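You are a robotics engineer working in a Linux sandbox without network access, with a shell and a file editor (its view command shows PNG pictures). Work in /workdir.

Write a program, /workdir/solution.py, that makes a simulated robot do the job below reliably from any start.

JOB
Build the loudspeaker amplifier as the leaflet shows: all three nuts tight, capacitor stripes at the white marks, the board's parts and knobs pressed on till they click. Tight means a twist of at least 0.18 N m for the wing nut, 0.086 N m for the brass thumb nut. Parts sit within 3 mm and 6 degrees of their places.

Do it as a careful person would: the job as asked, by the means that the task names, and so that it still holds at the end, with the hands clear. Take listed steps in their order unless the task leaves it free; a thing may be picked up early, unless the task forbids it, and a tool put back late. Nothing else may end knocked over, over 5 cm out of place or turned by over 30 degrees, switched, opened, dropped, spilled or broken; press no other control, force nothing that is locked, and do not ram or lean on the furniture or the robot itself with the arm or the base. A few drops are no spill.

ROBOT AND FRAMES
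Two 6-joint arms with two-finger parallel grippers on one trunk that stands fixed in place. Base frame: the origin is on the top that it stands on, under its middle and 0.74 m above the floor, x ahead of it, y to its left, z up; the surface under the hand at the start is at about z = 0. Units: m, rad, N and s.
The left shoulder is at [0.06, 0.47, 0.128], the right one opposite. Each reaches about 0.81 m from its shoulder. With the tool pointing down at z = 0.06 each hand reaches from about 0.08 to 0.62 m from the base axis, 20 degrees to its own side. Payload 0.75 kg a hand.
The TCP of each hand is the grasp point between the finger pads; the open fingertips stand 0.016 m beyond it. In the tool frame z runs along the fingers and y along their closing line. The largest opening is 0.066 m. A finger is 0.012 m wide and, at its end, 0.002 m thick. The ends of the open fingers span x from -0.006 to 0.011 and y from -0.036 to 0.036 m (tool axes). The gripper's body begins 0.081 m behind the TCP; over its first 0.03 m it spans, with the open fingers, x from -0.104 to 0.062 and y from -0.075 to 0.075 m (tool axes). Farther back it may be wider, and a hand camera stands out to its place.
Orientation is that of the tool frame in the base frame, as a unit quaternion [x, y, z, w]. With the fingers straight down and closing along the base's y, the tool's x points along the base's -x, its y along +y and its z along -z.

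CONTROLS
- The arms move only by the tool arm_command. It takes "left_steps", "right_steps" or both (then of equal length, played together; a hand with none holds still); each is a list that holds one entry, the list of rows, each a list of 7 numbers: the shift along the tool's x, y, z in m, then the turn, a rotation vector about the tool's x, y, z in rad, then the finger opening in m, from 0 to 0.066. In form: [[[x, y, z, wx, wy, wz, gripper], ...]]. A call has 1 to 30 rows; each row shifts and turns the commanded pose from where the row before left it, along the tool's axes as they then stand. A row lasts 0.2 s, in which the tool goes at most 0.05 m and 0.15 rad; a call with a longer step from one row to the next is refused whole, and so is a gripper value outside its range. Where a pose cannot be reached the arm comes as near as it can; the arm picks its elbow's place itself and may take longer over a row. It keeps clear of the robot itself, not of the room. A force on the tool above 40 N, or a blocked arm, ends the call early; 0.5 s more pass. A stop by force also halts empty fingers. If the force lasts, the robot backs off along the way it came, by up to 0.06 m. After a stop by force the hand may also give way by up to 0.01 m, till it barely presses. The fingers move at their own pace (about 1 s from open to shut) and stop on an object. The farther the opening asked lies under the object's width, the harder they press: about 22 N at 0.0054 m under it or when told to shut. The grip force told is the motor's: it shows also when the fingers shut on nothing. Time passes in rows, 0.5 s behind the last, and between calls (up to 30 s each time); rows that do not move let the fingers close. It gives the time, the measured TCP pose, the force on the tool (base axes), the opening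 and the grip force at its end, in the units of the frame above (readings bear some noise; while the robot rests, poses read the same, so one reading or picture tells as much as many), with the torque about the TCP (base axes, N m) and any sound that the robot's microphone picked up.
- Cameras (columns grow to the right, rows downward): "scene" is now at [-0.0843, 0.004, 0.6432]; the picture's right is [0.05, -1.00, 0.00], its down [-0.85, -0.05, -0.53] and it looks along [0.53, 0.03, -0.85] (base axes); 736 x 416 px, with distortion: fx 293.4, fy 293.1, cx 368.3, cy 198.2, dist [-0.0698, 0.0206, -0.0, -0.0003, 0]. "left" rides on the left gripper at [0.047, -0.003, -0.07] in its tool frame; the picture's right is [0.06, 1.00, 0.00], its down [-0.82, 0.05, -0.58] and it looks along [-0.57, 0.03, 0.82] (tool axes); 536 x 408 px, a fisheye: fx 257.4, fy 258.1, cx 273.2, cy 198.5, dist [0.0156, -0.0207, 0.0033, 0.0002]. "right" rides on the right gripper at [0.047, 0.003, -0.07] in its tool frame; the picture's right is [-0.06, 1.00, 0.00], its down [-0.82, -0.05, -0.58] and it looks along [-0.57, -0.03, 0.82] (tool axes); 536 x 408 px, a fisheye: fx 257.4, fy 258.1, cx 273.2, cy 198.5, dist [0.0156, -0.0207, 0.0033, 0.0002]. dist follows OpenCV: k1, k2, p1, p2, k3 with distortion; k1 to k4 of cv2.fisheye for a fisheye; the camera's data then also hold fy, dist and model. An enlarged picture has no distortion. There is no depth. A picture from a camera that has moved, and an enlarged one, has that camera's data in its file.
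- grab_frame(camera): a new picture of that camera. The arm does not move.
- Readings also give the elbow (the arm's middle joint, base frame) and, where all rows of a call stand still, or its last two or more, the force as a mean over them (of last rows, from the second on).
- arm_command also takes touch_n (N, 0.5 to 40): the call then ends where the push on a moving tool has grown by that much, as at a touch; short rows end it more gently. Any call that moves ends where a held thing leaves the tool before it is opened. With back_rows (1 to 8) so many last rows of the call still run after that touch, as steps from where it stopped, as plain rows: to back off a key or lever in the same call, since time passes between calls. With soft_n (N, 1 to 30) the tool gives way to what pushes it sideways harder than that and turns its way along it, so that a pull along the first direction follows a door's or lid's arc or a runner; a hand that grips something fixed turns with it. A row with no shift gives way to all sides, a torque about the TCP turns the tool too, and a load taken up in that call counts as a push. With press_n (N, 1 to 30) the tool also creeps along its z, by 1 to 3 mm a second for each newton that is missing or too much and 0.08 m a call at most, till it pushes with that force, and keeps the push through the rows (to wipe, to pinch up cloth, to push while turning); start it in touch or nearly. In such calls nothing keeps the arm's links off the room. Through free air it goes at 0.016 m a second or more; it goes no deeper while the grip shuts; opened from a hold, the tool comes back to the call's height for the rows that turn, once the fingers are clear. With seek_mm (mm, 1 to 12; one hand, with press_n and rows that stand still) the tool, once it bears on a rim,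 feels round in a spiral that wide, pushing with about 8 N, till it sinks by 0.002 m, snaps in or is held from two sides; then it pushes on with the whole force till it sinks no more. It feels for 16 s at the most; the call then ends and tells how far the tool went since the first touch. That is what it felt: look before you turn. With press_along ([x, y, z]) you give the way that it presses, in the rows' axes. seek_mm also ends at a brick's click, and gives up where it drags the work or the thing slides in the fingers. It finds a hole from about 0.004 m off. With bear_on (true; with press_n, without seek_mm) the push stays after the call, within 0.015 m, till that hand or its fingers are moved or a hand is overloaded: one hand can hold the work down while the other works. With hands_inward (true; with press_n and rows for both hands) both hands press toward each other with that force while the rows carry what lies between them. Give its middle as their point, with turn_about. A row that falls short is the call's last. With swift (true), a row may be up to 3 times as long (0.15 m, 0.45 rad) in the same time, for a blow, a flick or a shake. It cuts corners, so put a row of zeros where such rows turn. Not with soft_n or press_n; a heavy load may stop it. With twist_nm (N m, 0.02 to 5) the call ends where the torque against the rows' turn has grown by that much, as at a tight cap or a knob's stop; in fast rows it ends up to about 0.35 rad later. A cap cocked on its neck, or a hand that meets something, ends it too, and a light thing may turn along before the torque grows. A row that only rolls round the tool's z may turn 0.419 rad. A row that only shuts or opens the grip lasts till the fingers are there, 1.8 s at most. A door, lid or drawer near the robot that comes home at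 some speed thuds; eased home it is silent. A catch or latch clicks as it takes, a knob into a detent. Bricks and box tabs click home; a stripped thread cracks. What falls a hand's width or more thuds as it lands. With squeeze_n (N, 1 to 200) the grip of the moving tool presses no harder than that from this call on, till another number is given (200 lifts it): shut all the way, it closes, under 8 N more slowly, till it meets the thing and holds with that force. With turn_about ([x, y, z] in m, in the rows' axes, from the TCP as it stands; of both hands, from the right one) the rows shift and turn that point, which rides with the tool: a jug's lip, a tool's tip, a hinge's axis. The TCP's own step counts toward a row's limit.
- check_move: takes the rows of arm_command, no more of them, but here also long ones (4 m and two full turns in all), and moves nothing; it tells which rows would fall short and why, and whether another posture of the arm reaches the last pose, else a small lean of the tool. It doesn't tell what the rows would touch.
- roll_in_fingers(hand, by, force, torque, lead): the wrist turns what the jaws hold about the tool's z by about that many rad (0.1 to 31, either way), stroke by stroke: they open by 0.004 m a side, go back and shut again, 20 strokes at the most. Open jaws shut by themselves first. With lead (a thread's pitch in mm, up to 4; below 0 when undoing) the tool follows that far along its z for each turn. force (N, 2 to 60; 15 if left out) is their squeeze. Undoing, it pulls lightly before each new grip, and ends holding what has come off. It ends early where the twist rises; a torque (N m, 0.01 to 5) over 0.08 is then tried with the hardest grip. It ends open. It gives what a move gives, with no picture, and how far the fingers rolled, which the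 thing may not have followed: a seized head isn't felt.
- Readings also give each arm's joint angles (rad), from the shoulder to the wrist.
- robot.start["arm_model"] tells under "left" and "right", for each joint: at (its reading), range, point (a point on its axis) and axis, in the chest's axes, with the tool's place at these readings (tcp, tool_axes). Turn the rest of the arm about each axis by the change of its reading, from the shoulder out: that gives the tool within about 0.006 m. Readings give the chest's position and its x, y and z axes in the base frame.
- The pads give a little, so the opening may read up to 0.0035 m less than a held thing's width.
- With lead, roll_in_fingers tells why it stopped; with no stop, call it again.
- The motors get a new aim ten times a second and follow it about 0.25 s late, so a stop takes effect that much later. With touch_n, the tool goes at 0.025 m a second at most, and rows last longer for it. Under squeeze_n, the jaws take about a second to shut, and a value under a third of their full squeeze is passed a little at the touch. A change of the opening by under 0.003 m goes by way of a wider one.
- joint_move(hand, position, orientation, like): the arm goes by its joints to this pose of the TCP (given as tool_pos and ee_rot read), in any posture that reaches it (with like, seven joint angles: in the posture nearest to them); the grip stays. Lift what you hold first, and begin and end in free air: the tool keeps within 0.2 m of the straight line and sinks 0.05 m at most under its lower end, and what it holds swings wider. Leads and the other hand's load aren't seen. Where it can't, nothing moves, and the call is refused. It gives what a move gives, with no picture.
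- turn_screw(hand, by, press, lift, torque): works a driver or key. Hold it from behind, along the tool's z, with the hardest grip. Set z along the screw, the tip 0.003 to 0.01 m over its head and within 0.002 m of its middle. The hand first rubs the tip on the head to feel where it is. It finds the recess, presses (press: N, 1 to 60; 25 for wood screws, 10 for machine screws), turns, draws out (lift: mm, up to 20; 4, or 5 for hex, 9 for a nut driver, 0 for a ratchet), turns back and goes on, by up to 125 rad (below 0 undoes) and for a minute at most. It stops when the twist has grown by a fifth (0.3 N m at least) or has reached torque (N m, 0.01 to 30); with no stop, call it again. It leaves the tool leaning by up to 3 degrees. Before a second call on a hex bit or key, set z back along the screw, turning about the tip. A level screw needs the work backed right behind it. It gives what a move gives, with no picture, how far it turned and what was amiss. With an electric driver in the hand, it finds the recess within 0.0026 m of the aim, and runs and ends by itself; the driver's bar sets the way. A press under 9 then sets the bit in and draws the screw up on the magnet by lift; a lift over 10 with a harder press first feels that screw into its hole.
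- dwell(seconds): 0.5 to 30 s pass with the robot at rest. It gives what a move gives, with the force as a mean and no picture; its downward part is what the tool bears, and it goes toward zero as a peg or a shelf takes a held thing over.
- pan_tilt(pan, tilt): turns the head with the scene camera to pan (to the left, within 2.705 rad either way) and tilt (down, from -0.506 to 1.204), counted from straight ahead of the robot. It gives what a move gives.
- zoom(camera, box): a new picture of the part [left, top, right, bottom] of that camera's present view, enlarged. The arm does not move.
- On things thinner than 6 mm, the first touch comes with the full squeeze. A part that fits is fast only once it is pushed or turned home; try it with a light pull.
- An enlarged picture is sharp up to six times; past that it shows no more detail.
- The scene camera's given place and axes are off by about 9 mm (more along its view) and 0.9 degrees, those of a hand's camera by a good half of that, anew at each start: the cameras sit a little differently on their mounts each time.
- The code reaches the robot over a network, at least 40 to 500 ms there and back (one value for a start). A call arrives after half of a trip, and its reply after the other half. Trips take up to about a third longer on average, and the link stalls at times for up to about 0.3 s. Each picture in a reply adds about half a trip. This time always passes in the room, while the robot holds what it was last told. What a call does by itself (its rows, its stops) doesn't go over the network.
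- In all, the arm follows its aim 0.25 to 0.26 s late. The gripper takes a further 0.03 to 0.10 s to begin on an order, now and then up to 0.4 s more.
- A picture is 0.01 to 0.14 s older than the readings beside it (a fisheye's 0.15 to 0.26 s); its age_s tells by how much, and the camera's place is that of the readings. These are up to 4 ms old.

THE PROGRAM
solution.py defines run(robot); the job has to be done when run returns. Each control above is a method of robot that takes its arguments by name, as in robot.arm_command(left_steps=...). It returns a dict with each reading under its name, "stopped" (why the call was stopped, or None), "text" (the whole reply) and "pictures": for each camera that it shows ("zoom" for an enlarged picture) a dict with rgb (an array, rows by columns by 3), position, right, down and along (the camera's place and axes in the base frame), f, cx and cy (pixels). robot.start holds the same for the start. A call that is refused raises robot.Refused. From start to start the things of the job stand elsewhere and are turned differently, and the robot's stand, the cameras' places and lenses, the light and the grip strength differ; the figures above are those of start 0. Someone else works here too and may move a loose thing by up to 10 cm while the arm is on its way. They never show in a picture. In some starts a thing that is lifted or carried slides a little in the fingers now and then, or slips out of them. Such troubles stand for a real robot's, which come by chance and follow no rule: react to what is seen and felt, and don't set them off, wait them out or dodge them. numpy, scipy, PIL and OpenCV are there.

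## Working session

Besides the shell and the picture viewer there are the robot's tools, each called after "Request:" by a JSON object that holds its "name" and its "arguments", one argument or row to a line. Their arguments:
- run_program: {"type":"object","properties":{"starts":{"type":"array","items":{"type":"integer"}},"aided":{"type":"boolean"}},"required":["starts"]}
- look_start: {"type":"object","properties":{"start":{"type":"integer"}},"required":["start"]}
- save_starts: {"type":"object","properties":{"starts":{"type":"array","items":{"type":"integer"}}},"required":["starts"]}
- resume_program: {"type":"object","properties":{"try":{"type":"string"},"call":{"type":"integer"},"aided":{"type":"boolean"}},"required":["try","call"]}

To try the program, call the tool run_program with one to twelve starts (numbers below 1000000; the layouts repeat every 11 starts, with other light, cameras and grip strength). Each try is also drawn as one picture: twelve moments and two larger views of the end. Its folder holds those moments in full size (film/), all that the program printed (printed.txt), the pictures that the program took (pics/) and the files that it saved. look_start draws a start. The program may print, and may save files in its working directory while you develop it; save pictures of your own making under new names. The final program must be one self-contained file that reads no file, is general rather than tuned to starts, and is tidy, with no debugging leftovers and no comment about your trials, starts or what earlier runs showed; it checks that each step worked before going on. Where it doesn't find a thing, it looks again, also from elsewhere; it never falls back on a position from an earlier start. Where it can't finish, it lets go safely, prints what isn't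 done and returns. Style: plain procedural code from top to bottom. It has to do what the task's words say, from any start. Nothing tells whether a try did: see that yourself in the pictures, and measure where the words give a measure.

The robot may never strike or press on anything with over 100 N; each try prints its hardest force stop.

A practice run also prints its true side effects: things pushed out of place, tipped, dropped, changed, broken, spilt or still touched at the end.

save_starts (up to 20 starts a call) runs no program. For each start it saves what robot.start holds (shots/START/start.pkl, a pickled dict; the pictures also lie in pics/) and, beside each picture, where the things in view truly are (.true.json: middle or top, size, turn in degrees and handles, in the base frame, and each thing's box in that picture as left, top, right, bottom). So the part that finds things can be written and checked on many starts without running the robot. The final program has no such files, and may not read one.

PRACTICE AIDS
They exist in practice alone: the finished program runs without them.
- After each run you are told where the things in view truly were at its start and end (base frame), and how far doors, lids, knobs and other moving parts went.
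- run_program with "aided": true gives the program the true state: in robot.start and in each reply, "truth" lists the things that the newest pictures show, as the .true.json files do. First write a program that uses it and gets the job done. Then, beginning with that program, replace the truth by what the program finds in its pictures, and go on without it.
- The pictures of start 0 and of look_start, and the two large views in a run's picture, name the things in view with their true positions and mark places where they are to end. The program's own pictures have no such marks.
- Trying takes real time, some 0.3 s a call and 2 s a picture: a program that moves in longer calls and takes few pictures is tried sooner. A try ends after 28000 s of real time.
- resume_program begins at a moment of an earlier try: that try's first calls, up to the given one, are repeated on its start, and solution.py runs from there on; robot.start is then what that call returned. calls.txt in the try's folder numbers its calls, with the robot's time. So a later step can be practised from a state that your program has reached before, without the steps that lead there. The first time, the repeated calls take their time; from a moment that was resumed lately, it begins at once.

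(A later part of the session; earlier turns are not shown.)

```bash
cd /workdir && ls -la . src dev runs && wc -l src/*.py dev/*.py
```

```text
.:
total 60
drwxr-xr-x  9 agent agent 4096 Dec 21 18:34 .
drwxr-xr-x 22 root  root  4096 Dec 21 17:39 ..
drwxr-xr-x  2 agent agent 4096 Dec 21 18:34 __pycache__
drwxr-xr-x  2 agent agent 4096 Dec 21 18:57 dev
-rwxr-xr-x  1 agent agent   81 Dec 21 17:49 mk.sh
drwxr-xr-x  2 agent agent 4096 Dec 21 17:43 pics
drwxr-xr-x 23 agent agent 4096 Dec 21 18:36 runs
drwxr-xr-x 13 agent agent 4096 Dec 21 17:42 shots
-rw-r--r--  1 agent agent  477 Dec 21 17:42 show_truth.py
-rw-r--r--  1 agent agent 6463 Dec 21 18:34 solution.py
drwxr-xr-x  2 agent agent 4096 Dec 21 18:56 src
drwxr-xr-x  3 agent agent 4096 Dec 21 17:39 start0

dev:
total 43396
drwxr-xr-x 2 agent agent     4096 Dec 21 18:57 .
drwxr-xr-x 9 agent agent     4096 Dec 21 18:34 ..
-rw-r--r-- 1 agent agent      741 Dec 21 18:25 a10.py
-rw-r--r-- 1 agent agent      283 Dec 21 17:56 a2.py
-rw-r--r-- 1 agent agent      865 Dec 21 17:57 a3.py
-rw-r--r-- 1 agent agent     1048 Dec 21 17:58 a4.py
-rw-r--r-- 1 agent agent      960 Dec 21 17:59 a5.py
-rw-r--r-- 1 agent agent     1610 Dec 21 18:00 a6.py
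-rw-r--r-- 1 agent agent     1645 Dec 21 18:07 a7.py
-rw-r--r-- 1 agent agent      748 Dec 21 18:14 a8.py
-rw-r--r-- 1 agent agent      575 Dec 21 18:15 a9.py
-rw-r--r-- 1 agent agent     4076 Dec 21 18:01 base.py
-rw-r--r-- 1 agent agent     2521 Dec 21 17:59 boardpnp.py
-rw-r--r-- 1 agent agent   426331 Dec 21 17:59 boardref.pkl
-rw-r--r-- 1 agent agent 36096417 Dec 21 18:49 boardviews.pkl
-rw-r--r-- 1 agent agent     2387 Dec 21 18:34 c1.py
-rw-r--r-- 1 agent agent    17575 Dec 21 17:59 cal10.pkl
-rw-r--r-- 1 agent agent    11544 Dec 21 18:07 cal_1.pkl
-rw-r--r-- 1 agent agent    12670 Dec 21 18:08 cal_10.pkl
-rw-r--r-- 1 agent agent    12670 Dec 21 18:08 cal_21.pkl
-rw-r--r-- 1 agent agent     1437 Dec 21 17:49 e2.py
-rw-r--r-- 1 agent agent     1411 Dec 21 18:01 e3.py
-rw-r--r-- 1 agent agent      770 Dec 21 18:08 e4.py
-rw-r--r-- 1 agent agent      335 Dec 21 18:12 e5.py
-rw-r--r-- 1 agent agent     1768 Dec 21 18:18 e6.py
-rw-r--r-- 1 agent agent      788 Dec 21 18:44 f1.py
-rw-r--r-- 1 agent agent      988 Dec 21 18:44 f2.py
-rw-r--r-- 1 agent agent      705 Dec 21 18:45 f3.py
-rw-r--r-- 1 agent agent     4615 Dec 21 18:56 lab.py
-rw-r--r-- 1 agent agent     1096 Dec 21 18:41 load.py
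-rw-r--r-- 1 agent agent     1357 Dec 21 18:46 m1.py
-rw-r--r-- 1 agent agent     2326 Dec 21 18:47 m2.py
-rw-r--r-- 1 agent agent     2465 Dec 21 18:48 m3.py
-rw-r--r-- 1 agent agent      272 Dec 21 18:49 m4.py
-rw-r--r-- 1 agent agent     1354 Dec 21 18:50 m5.py
-rw-r--r-- 1 agent agent     2849 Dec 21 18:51 m6.py
-rw-r--r-- 1 agent agent     4871 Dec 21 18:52 m7.py
-rw-r--r-- 1 agent agent     1338 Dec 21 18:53 m8.py
-rw-r--r-- 1 agent agent      586 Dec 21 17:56 mont.py
-rw-r--r-- 1 agent agent     3895 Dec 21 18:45 mounts.pkl
-rw-r--r-- 1 agent agent      447 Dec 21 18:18 pk.py
-rw-r--r-- 1 agent agent      586 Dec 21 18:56 s1.py
-rw-r--r-- 1 agent agent     1904 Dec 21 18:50 scenecal.pkl
-rw-r--r-- 1 agent agent     1904 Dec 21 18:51 scenecal2.pkl
-rw-r--r-- 1 agent agent      588 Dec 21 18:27 tab.py
-rw-r--r-- 1 agent agent  7671960 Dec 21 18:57 worlds.pkl

runs:
total 92
drwxr-xr-x 23 agent agent 4096 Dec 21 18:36 .
drwxr-xr-x  9 agent agent 4096 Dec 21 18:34 ..
drwxr-xr-x  4 agent agent 4096 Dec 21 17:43 002_start9
drwxr-xr-x  4 agent agent 4096 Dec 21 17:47 003_start0
drwxr-xr-x  4 agent agent 4096 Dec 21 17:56 004_start10
drwxr-xr-x  4 agent agent 4096 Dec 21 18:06 005_start1
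drwxr-xr-x  4 agent agent 4096 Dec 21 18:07 005_start10
drwxr-xr-x  4 agent agent 4096 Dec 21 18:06 005_start21
drwxr-xr-x  4 agent agent 4096 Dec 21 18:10 006_start10
drwxr-xr-x  4 agent agent 4096 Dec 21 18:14 007_start10
drwxr-xr-x  4 agent agent 4096 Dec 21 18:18 008_start0
drwxr-xr-x  4 agent agent 4096 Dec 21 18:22 009_start0
drwxr-xr-x  4 agent agent 4096 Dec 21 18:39 010_start22
drwxr-xr-x  4 agent agent 4096 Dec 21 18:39 010_start23
drwxr-xr-x  4 agent agent 4096 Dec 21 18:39 010_start24
drwxr-xr-x  4 agent agent 4096 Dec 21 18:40 010_start25
drwxr-xr-x  4 agent agent 4096 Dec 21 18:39 010_start26
drwxr-xr-x  4 agent agent 4096 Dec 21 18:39 010_start27
drwxr-xr-x  4 agent agent 4096 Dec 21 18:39 010_start28
drwxr-xr-x  4 agent agent 4096 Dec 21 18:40 010_start29
drwxr-xr-x  4 agent agent 4096 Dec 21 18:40 010_start30
drwxr-xr-x  4 agent agent 4096 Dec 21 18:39 010_start31
drwxr-xr-x  4 agent agent 4096 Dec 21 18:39 010_start32

src:
total 56
drwxr-xr-x 2 agent agent  4096 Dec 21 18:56 .
drwxr-xr-x 9 agent agent  4096 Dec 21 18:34 ..
-rw-r--r-- 1 agent agent  1923 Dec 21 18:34 a_geometry.py
-rw-r--r-- 1 agent agent  4260 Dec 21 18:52 b_shapes.py
-rw-r--r-- 1 agent agent  6501 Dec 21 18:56 c_parts.py
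-rw-r--r-- 1 agent agent 11998 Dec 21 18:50 d_vision.py
-rw-r--r-- 1 agent agent 13641 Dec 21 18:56 e_survey.py
   77 src/a_geometry.py
   82 src/b_shapes.py
  117 src/c_parts.py
  205 src/d_vision.py
  254 src/e_survey.py
   13 dev/a10.py
    7 dev/a2.py
   14 dev/a3.py
   16 dev/a4.py
   16 dev/a5.py
   26 dev/a6.py
   22 dev/a7.py
   13 dev/a8.py
    9 dev/a9.py
   77 dev/base.py
   40 dev/boardpnp.py
   44 dev/c1.py
   24 dev/e2.py
   27 dev/e3.py
   17 dev/e4.py
   10 dev/e5.py
   26 dev/e6.py
   10 dev/f1.py
   21 dev/f2.py
   14 dev/f3.py
   77 dev/lab.py
   23 dev/load.py
   19 dev/m1.py
   35 dev/m2.py
   31 dev/m3.py
    4 dev/m4.py
   22 dev/m5.py
   33 dev/m6.py
   49 dev/m7.py
   22 dev/m8.py
   10 dev/mont.py
    7 dev/pk.py
    9 dev/s1.py
   11 dev/tab.py
 1533 total
```

```bash
cd /workdir && cat src/a_geometry.py src/b_shapes.py src/c_parts.py
```

```text
"""Builds the loudspeaker amplifier from the loose parts on the bench.

Poses are 4x4 matrices in the base frame, in metres. Part drawings are in millimetres.
"""
import cv2
import numpy as np
from numpy.linalg import inv, norm

MM = 0.001
UP = np.array([0.0, 0.0, 1.0])


# ---------------------------------------------------------------- geometry

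def rotation(vector):
    return cv2.Rodrigues(np.asarray(vector, float))[0]


def rotation_vector(pose):
    return cv2.Rodrigues(np.ascontiguousarray(pose[:3, :3]))[0].ravel()


def frame(turn=None, place=(0, 0, 0)):
    pose = np.eye(4)
    if turn is not None:
        pose[:3, :3] = turn[:3, :3]
    pose[:3, 3] = place
    return pose


def shift(x=0.0, y=0.0, z=0.0):
    return frame(None, (x, y, z))


def about_x(angle):
    c, s = np.cos(angle), np.sin(angle)
    return np.array([[1, 0, 0, 0], [0, c, -s, 0], [0, s, c, 0], [0, 0, 0, 1.0]])


def about_y(angle):
    c, s = np.cos(angle), np.sin(angle)
    return np.array([[c, 0, s, 0], [0, 1, 0, 0], [-s, 0, c, 0], [0, 0, 0, 1.0]])


def about_z(angle):
    c, s = np.cos(angle), np.sin(angle)
    return np.array([[c, -s, 0, 0], [s, c, 0, 0], [0, 0, 1, 0], [0, 0, 0, 1.0]])


def moved(pose, points):
    return np.asarray(points, float) @ pose[:3, :3].T + pose[:3, 3]


def nudged(pose, twist):
    """The pose shifted by twist[:3] and turned about its own origin by twist[3:] (base axes)."""
    return frame(rotation(twist[3:]) @ pose[:3, :3], pose[:3, 3] + twist[:3])


def twist_between(start, end):
    return np.r_[end[:3, 3] - start[:3, 3], rotation_vector(end[:3, :3] @ start[:3, :3].T)]


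def unit(vectors):
    return vectors / (norm(vectors, axis=-1, keepdims=True) + 1e-12)


def heading(pose):
    return np.arctan2(pose[1, 0], pose[0, 0])


def angle_between(a, b):
    return np.arccos(np.clip(unit(a) @ unit(b), -1, 1))


def wrapped(angle):
    return (angle + np.pi) % (2 * np.pi) - np.pi


# ---------------------------------------------------------------- drawings of the things

# Hue (degrees), saturation and brightness ranges of each paint in a white-balanced picture.
PAINTS = {
    'any': (0, 360, 0.0, 1.0, 0.0, 2.0),
    'side': (0, 360, 0.0, 1.0, 0.0, 2.0),
    'black': (0, 360, 0.0, 0.6, 0.0, 0.27),
    'white': (0, 360, 0.0, 0.2, 0.5, 2.0),
    'grey': (0, 360, 0.0, 0.2, 0.33, 2.0),
    'metal': (0, 360, 0.0, 0.26, 0.22, 2.0),
    'shade': (0, 360, 0.0, 1.0, 0.0, 0.5),
    'red': (350, 368, 0.62, 1.0, 0.2, 2.0),
    'orange': (18, 34, 0.65, 1.0, 0.3, 2.0),
    'copper': (12, 32, 0.55, 1.0, 0.2, 2.0),
    'brass': (35, 52, 0.6, 1.0, 0.2, 2.0),
    'yellow': (48, 68, 0.5, 1.0, 0.25, 2.0),
    'green': (115, 160, 0.35, 1.0, 0.12, 2.0),
    'teal': (150, 195, 0.25, 1.0, 0.12, 2.0),
    'blue': (219, 240, 0.5, 1.0, 0.15, 2.0),
    'mat': (198, 216, 0.3, 0.75, 0.15, 2.0),
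    'wood': (25, 45, 0.18, 0.55, 0.2, 2.0),
}
PAINT = {name: index for index, name in enumerate(PAINTS)}
PAINT_RANGES = np.array(list(PAINTS.values()), np.float32)
BLOCK_FACES = ((0, 3, 1), (4, 5, 7), (0, 1, 4), (1, 2, 5), (2, 3, 6), (3, 0, 7))
BLOCK_EDGES = ((4, 5), (5, 6), (6, 7), (7, 4), (0, 1), (1, 2), (2, 3), (3, 0), (0, 4), (1, 5), (2, 6), (3, 7))


def block(paint, bottom, top, radius=0.0):
    """A convex solid between two quadrilaterals; with a radius, the upright cylinder inside it."""
    return PAINT[paint], np.array([*bottom, *top], float) * MM, radius * MM


def box(paint, x, y, length, width, low, high, radius=0.0):
    corners = [(x + a * length / 2, y + b * width / 2) for a, b in ((-1, -1), (1, -1), (1, 1), (-1, 1))]
    return block(paint, [(*c, low) for c in corners], [(*c, high) for c in corners], radius)


def rod(paint, x, y, diameter, low, high):
    return box(paint, x, y, diameter, diameter, low, high, diameter / 2)


def edge_points(corners, radius, pitch):
    """Points along a solid's edges: place, direction, rank along the edge, side (for a cylinder's flanks)."""
    flat = norm(corners[4] - corners[0]) < 0.25 * MM
    lines = [(corners[a], corners[b], 0) for a, b in BLOCK_EDGES[:4 if flat else 12]]
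    runs = []
    if radius:
        low, high = corners[:4].mean(0), corners[4:].mean(0)
        lines = [] if flat else [(low, high, -1), (low, high, 1)]
        count = max(12, int(2 * np.pi * radius / pitch + 0.37))
        angle = np.arange(count) * 2 * np.pi / count
        out = np.c_[np.cos(angle), np.sin(angle), 0 * angle]
        for middle in [high] if flat else [high, low]:
            runs.append(np.c_[middle + radius * out, np.cross(UP, out), np.arange(count), 0 * angle])
    for start, end, side in lines:
        count = int(norm(end - start) / pitch + 0.37)
        rank = np.arange(count)
        runs.append(np.c_[start + np.outer((rank + 0.5) / max(count, 1), end - start),
                          np.tile(unit(end - start), (count, 1)), rank - count // 2, np.full(count, side)])
    return np.vstack(runs)


def shape_of(solids, pitch=0.5, edges_above=-999.0):
    """Packs solids into arrays for ray casting and for drawing their edges (only those above a height)."""
    corners = np.array([solid[1] for solid in solids])
    middle = corners.mean(1)
    faces = corners[:, np.array(BLOCK_FACES)]
    normal = unit(np.cross(faces[:, :, 1] - faces[:, :, 0], faces[:, :, 2] - faces[:, :, 0]))
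    normal *= np.sign(((faces[:, :, 0] - middle[:, None]) * normal).sum(2))[..., None]
    runs = [edge_points(solid[1], solid[2], pitch * MM) for solid in solids]
    runs = [run[run[:, 2] > edges_above * MM] for run in runs]
    points = np.vstack(runs)
    low, high = corners.min((0, 1)), corners.max((0, 1))
    return dict(paint=np.array([solid[0] for solid in solids]), radius=np.array([solid[2] for solid in solids]),
                middle=middle, extent=norm(corners - middle[:, None], axis=2).max(1), normal=normal,
                offset=(faces[:, :, 0] * normal).sum(2), point=points[:, :3], direction=points[:, 3:6],
                rank=points[:, 6].astype(int), side=points[:, 7], pitch=pitch * MM,
                owner=np.repeat(np.arange(len(solids)), [len(run) for run in runs]),
                low=low, high=high, centre=(low + high) / 2, size=norm(high - low) / 2)


def polar(radius, degrees, z):
    return radius * np.cos(np.radians(degrees)), radius * np.sin(np.radians(degrees)), z


def rounded(paint, diameter, low, high, bevel):
    return [rod(paint, 0, 0, diameter, low + bevel, high - bevel), rod(paint, 0, 0, diameter - 2 * bevel, low, high)]


def ringed_hole(x, y, ring, hole):
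    return [rod('grey', x, y, ring, 0, 0.04), rod('shade', x, y, hole, 0, 0.06)]


def capacitor_solids():
    solids = rounded('blue', 22, 0, 30, 1) + [rod('grey', 0, 0, 16.3, 30, 30.05)]
    for a, b in ((155, 180), (180, 205)):
        solids.append(block('white', [polar(8.2, a, 3.5), polar(11.25, a, 3.5), polar(11.25, b, 3.5), polar(8.2, b, 3.5)],
                            [polar(8.2, a, 30.3), polar(11.25, a, 29.7), polar(11.25, b, 29.7), polar(8.2, b, 30.3)]))
    return solids + [rod('metal', x, y, 1.5, -5.7, 0) for x, y in CAPACITOR_PINS]


def wing_nut_solids():
    solids = [rod('side', 0, 0, 13, 0, 7.9), rod('grey', 0, 0, 12.6, 7.9, 8), rod('shade', 0, 0, 6.6, 8, 8.05)]
    for sign in (-1, 1):
        for corners in (((5.3, 2), (11.3, 4), (16, 13), (5.3, 8)), ((5.3, 8), (16, 13), (13, 17), (8.8, 15.2))):
            solids.append(block('side', *([(sign * x, y, z) for x, z in corners] for y in (-1.4, 1.4))))
    return solids


def board_solids():
    solids = [box('green', 0, 0, 150, 110, -2, 0), box('orange', -2, 2, 15.5, 21.7, 0, 20),
              box('black', *CARD_SEAT[:2], 41.5, 8.8, 0, 8.7), box('black', *FUSE_SEAT[:2], 23.6, 8.8, 0, 8.7)]
    for x, y in STUDS:
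        solids += ringed_hole(x, y, 10, 4.8)
    for sign in (-1, 1):
        solids += ringed_hole(SINK_SEAT[0] + sign * 12.7, SINK_SEAT[1], 5.3, 3.1)
    for x, y, _ in CAPACITOR_SEATS:
        solids += [rod('white', x, y, 26.8, 0, 0.01), rod('green', x, y, 25.1, 0, 0.02),
                   box('white', x - 10.4, y, 4.2, 14, 0, 0.03)]
        for dx, dy in CAPACITOR_PINS:
            solids += ringed_hole(x + dx, y + dy, 4.5, 2.3)
    for x, y, _ in KNOB_SEATS:
        solids += [box('teal', x, y, 12.7, 11.6, 0, 8), rod('metal', x, y, 5.8, 8, 18)]
    return solids


def chassis_solids():
    solids = [box('side', 0, 0, 270, 136, 0, PLATE - 0.05), box('grey', 0, 0, 270, 136, PLATE - 0.05, PLATE),
              rod('metal', *BOLT, 5.6, PLATE, 54)]
    solids += [box('black', 0, sign * 68.05, 270, 0.1, PLATE - 1, PLATE + 8) for sign in (-1, 1)]
    return solids + [rod('metal', BOARD_MIDDLE + x, y, 3.6, PLATE, 29 if x * y > 0 else 25) for x, y in STUDS]


def tray_solids(length, width, height):
    return [box('side', 0, 0, length, width, 0, height - 0.05), box('wood', 0, 0, length, width, height - 0.05, height)]


def finger_solids(opening):
    solids = []
    for sign in (-1, 1):
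        tip, root, wide, base = ([(x, sign * (opening / MM / 2 + y), z) for x, y in ((x0, y0), (x1, y0), (x1, y1), (x0, y1))]
                                 for x0, x1, y0, y1, z in ((-1.9, 8.05, -0.07, 1.36, 16), (-18.7, 17, 4.6, 22, -30),
                                                           (-18.7, 17, 4.6, 60, -30), (-33, 19, 8.6, 60, -70)))
        solids += [block('black', root, tip), block('black', base, wide)]
    return solids


# Places on the chassis and on the board; a seat is where the underside of a part's body ends up.
PLATE = 6.0
BOLT = (-90, 0)
BOARD_MIDDLE = 50
STUDS = ((-66, -46), (66, 46), (-66, 46), (66, -46))
CAPACITOR_PINS = ((5, 0), (-5, 3.3), (-5, -3.3))
CAPACITOR_SEATS = ((-44, 30, 0), (-44, 1, 0))
FUSE_SEAT, CARD_SEAT, SINK_SEAT = (-32, -34, 9), (44, 6, 9), (12, 42, 0)
KNOB_SEATS = ((-1, -38, 10), (24, -38, 10), (49, -38, 10))
TRAY_HOLES = {'capacitor': ((90, 52), (90, 0)), 'sink': ((90, -52),), 'card': ((45, 39),), 'fuse': ((45, -39),)}

SOLIDS = {
    'mat': [box('mat', 0, 0, 315, 725.5, -0.1, 0)],
    'chassis': chassis_solids(),
    'small tray': tray_solids(226, 164, 14) + [rod('shade', 90, y, 15.6, 14, 14.05) for y in (0, 52)]
    + [box('shade', 90, -52, 4, 29.2, 14, 14.05), box('shade', 45, -39, 2.3, 16.4, 14, 14.05)]
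    + [rod('wood', -90, y, 3, 14, 19) for y in (-58.5, -19.5, 19.5, 58.5)],
    'large tray': tray_solids(270, 180, 8) + [box('wood', -72, y, 90, 8, 8, 18) for y in (-46, 46)]
    + [rod('wood', 98, y, size, 8, top) for y in (-48, 48) for size, top in ((26, 20), (5, 28))],
    'board': board_solids(),
    'pad': [rod('black', 0, 0, 56, 0.5, 2.7), rod('side', 0, 0, 8, 2.7, 2.75)],
    'disc': [rod('side', 0, 0, 44, 0, 2.9), rod('grey', 0, 0, 43.6, 2.9, 3), rod('side', 0, 0, 8, 3, 3.05)],
    'transformer': [rod('copper', 0, 0, size, low, 30 - low) for size, low in ((57.5, 9), (55.5, 4), (46, 0.3))]
    + [rod('yellow', 0, 0, 58, 9.5, 20.5), rod('black', 0, 0, 26.2, 29.7, 29.8), rod('shade', 0, 0, 7.2, 29.8, 29.9)],
    'wing nut': wing_nut_solids(),
    'spacer': rounded('white', 12, 0, 12, 0.6) + [rod('side', 0, 0, 5, z, z + dz) for z, dz in ((12, 0.05), (0, -0.05))],
    'thumb nut': rounded('brass', 16, 4, 13, 0.4) + [rod('brass', 0, 0, 10, 0, 4)]
    + [rod('shade', 0, 0, 5.6, z, z + dz) for z, dz in ((13, 0.05), (0, -0.05))],
    'capacitor': capacitor_solids(),
    'fuse': [box('orange', 0, 0, 18.8, 4.7, 0, 12)] + [box('metal', x, 0, 5, 0.8, -6, 0) for x in (-4.75, 4.75)],
    'card': [box('red', 0, 0, 38, 1.5, 0, 28), box('shade', 0, 0, 20.2, 5.6, 9.5, 21.2), box('brass', 0, 0, 30, 1.5, -6, 0)],
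    'sink': [box('black', 0, 0, 36, 4, 0, 30)] + [box('black', x, 0, 1.4, 14, 0, 30) for x in np.linspace(-17.3, 17.3, 8)]
    + [rod('metal', x, 0, 2.4, -5.5, 0) for x in (-12.7, 12.7)],
}
SOLIDS.update({f'{paint} knob': rounded(paint, 16, 0, 16, 1) + [rod('grey', 0, 0, 10.8, 16, 16.05),
                                                              rod('shade', 0, 0, 6.6, 0, -0.05)]
               for paint in ('red', 'black')})
FIXTURES = ('mat', 'chassis', 'small tray', 'large tray')
SHAPES = {kind: shape_of(solids, 1.5 if kind in FIXTURES else 0.7 if kind == 'board' else 0.35)
          for kind, solids in SOLIDS.items()}

# The loose things in the order of search: how many, the paint that gives them away, and in how many
# ways they fit their seat (0: turned any way).
PARTS = {
    'board': (1, 'green', 1), 'transformer': (1, 'copper', 0), 'capacitor': (2, 'blue', 1), 'card': (1, 'red', 2),
    'fuse': (1, 'orange', 2), 'thumb nut': (2, 'brass', 0), 'red knob': (1, 'red', 0), 'pad': (1, 'black', 0),
    'sink': (1, 'black', 2), 'black knob': (2, 'black', 0), 'disc': (1, 'grey', 0), 'spacer': (4, 'white', 0),
    'wing nut': (1, 'grey', 2),
}
```

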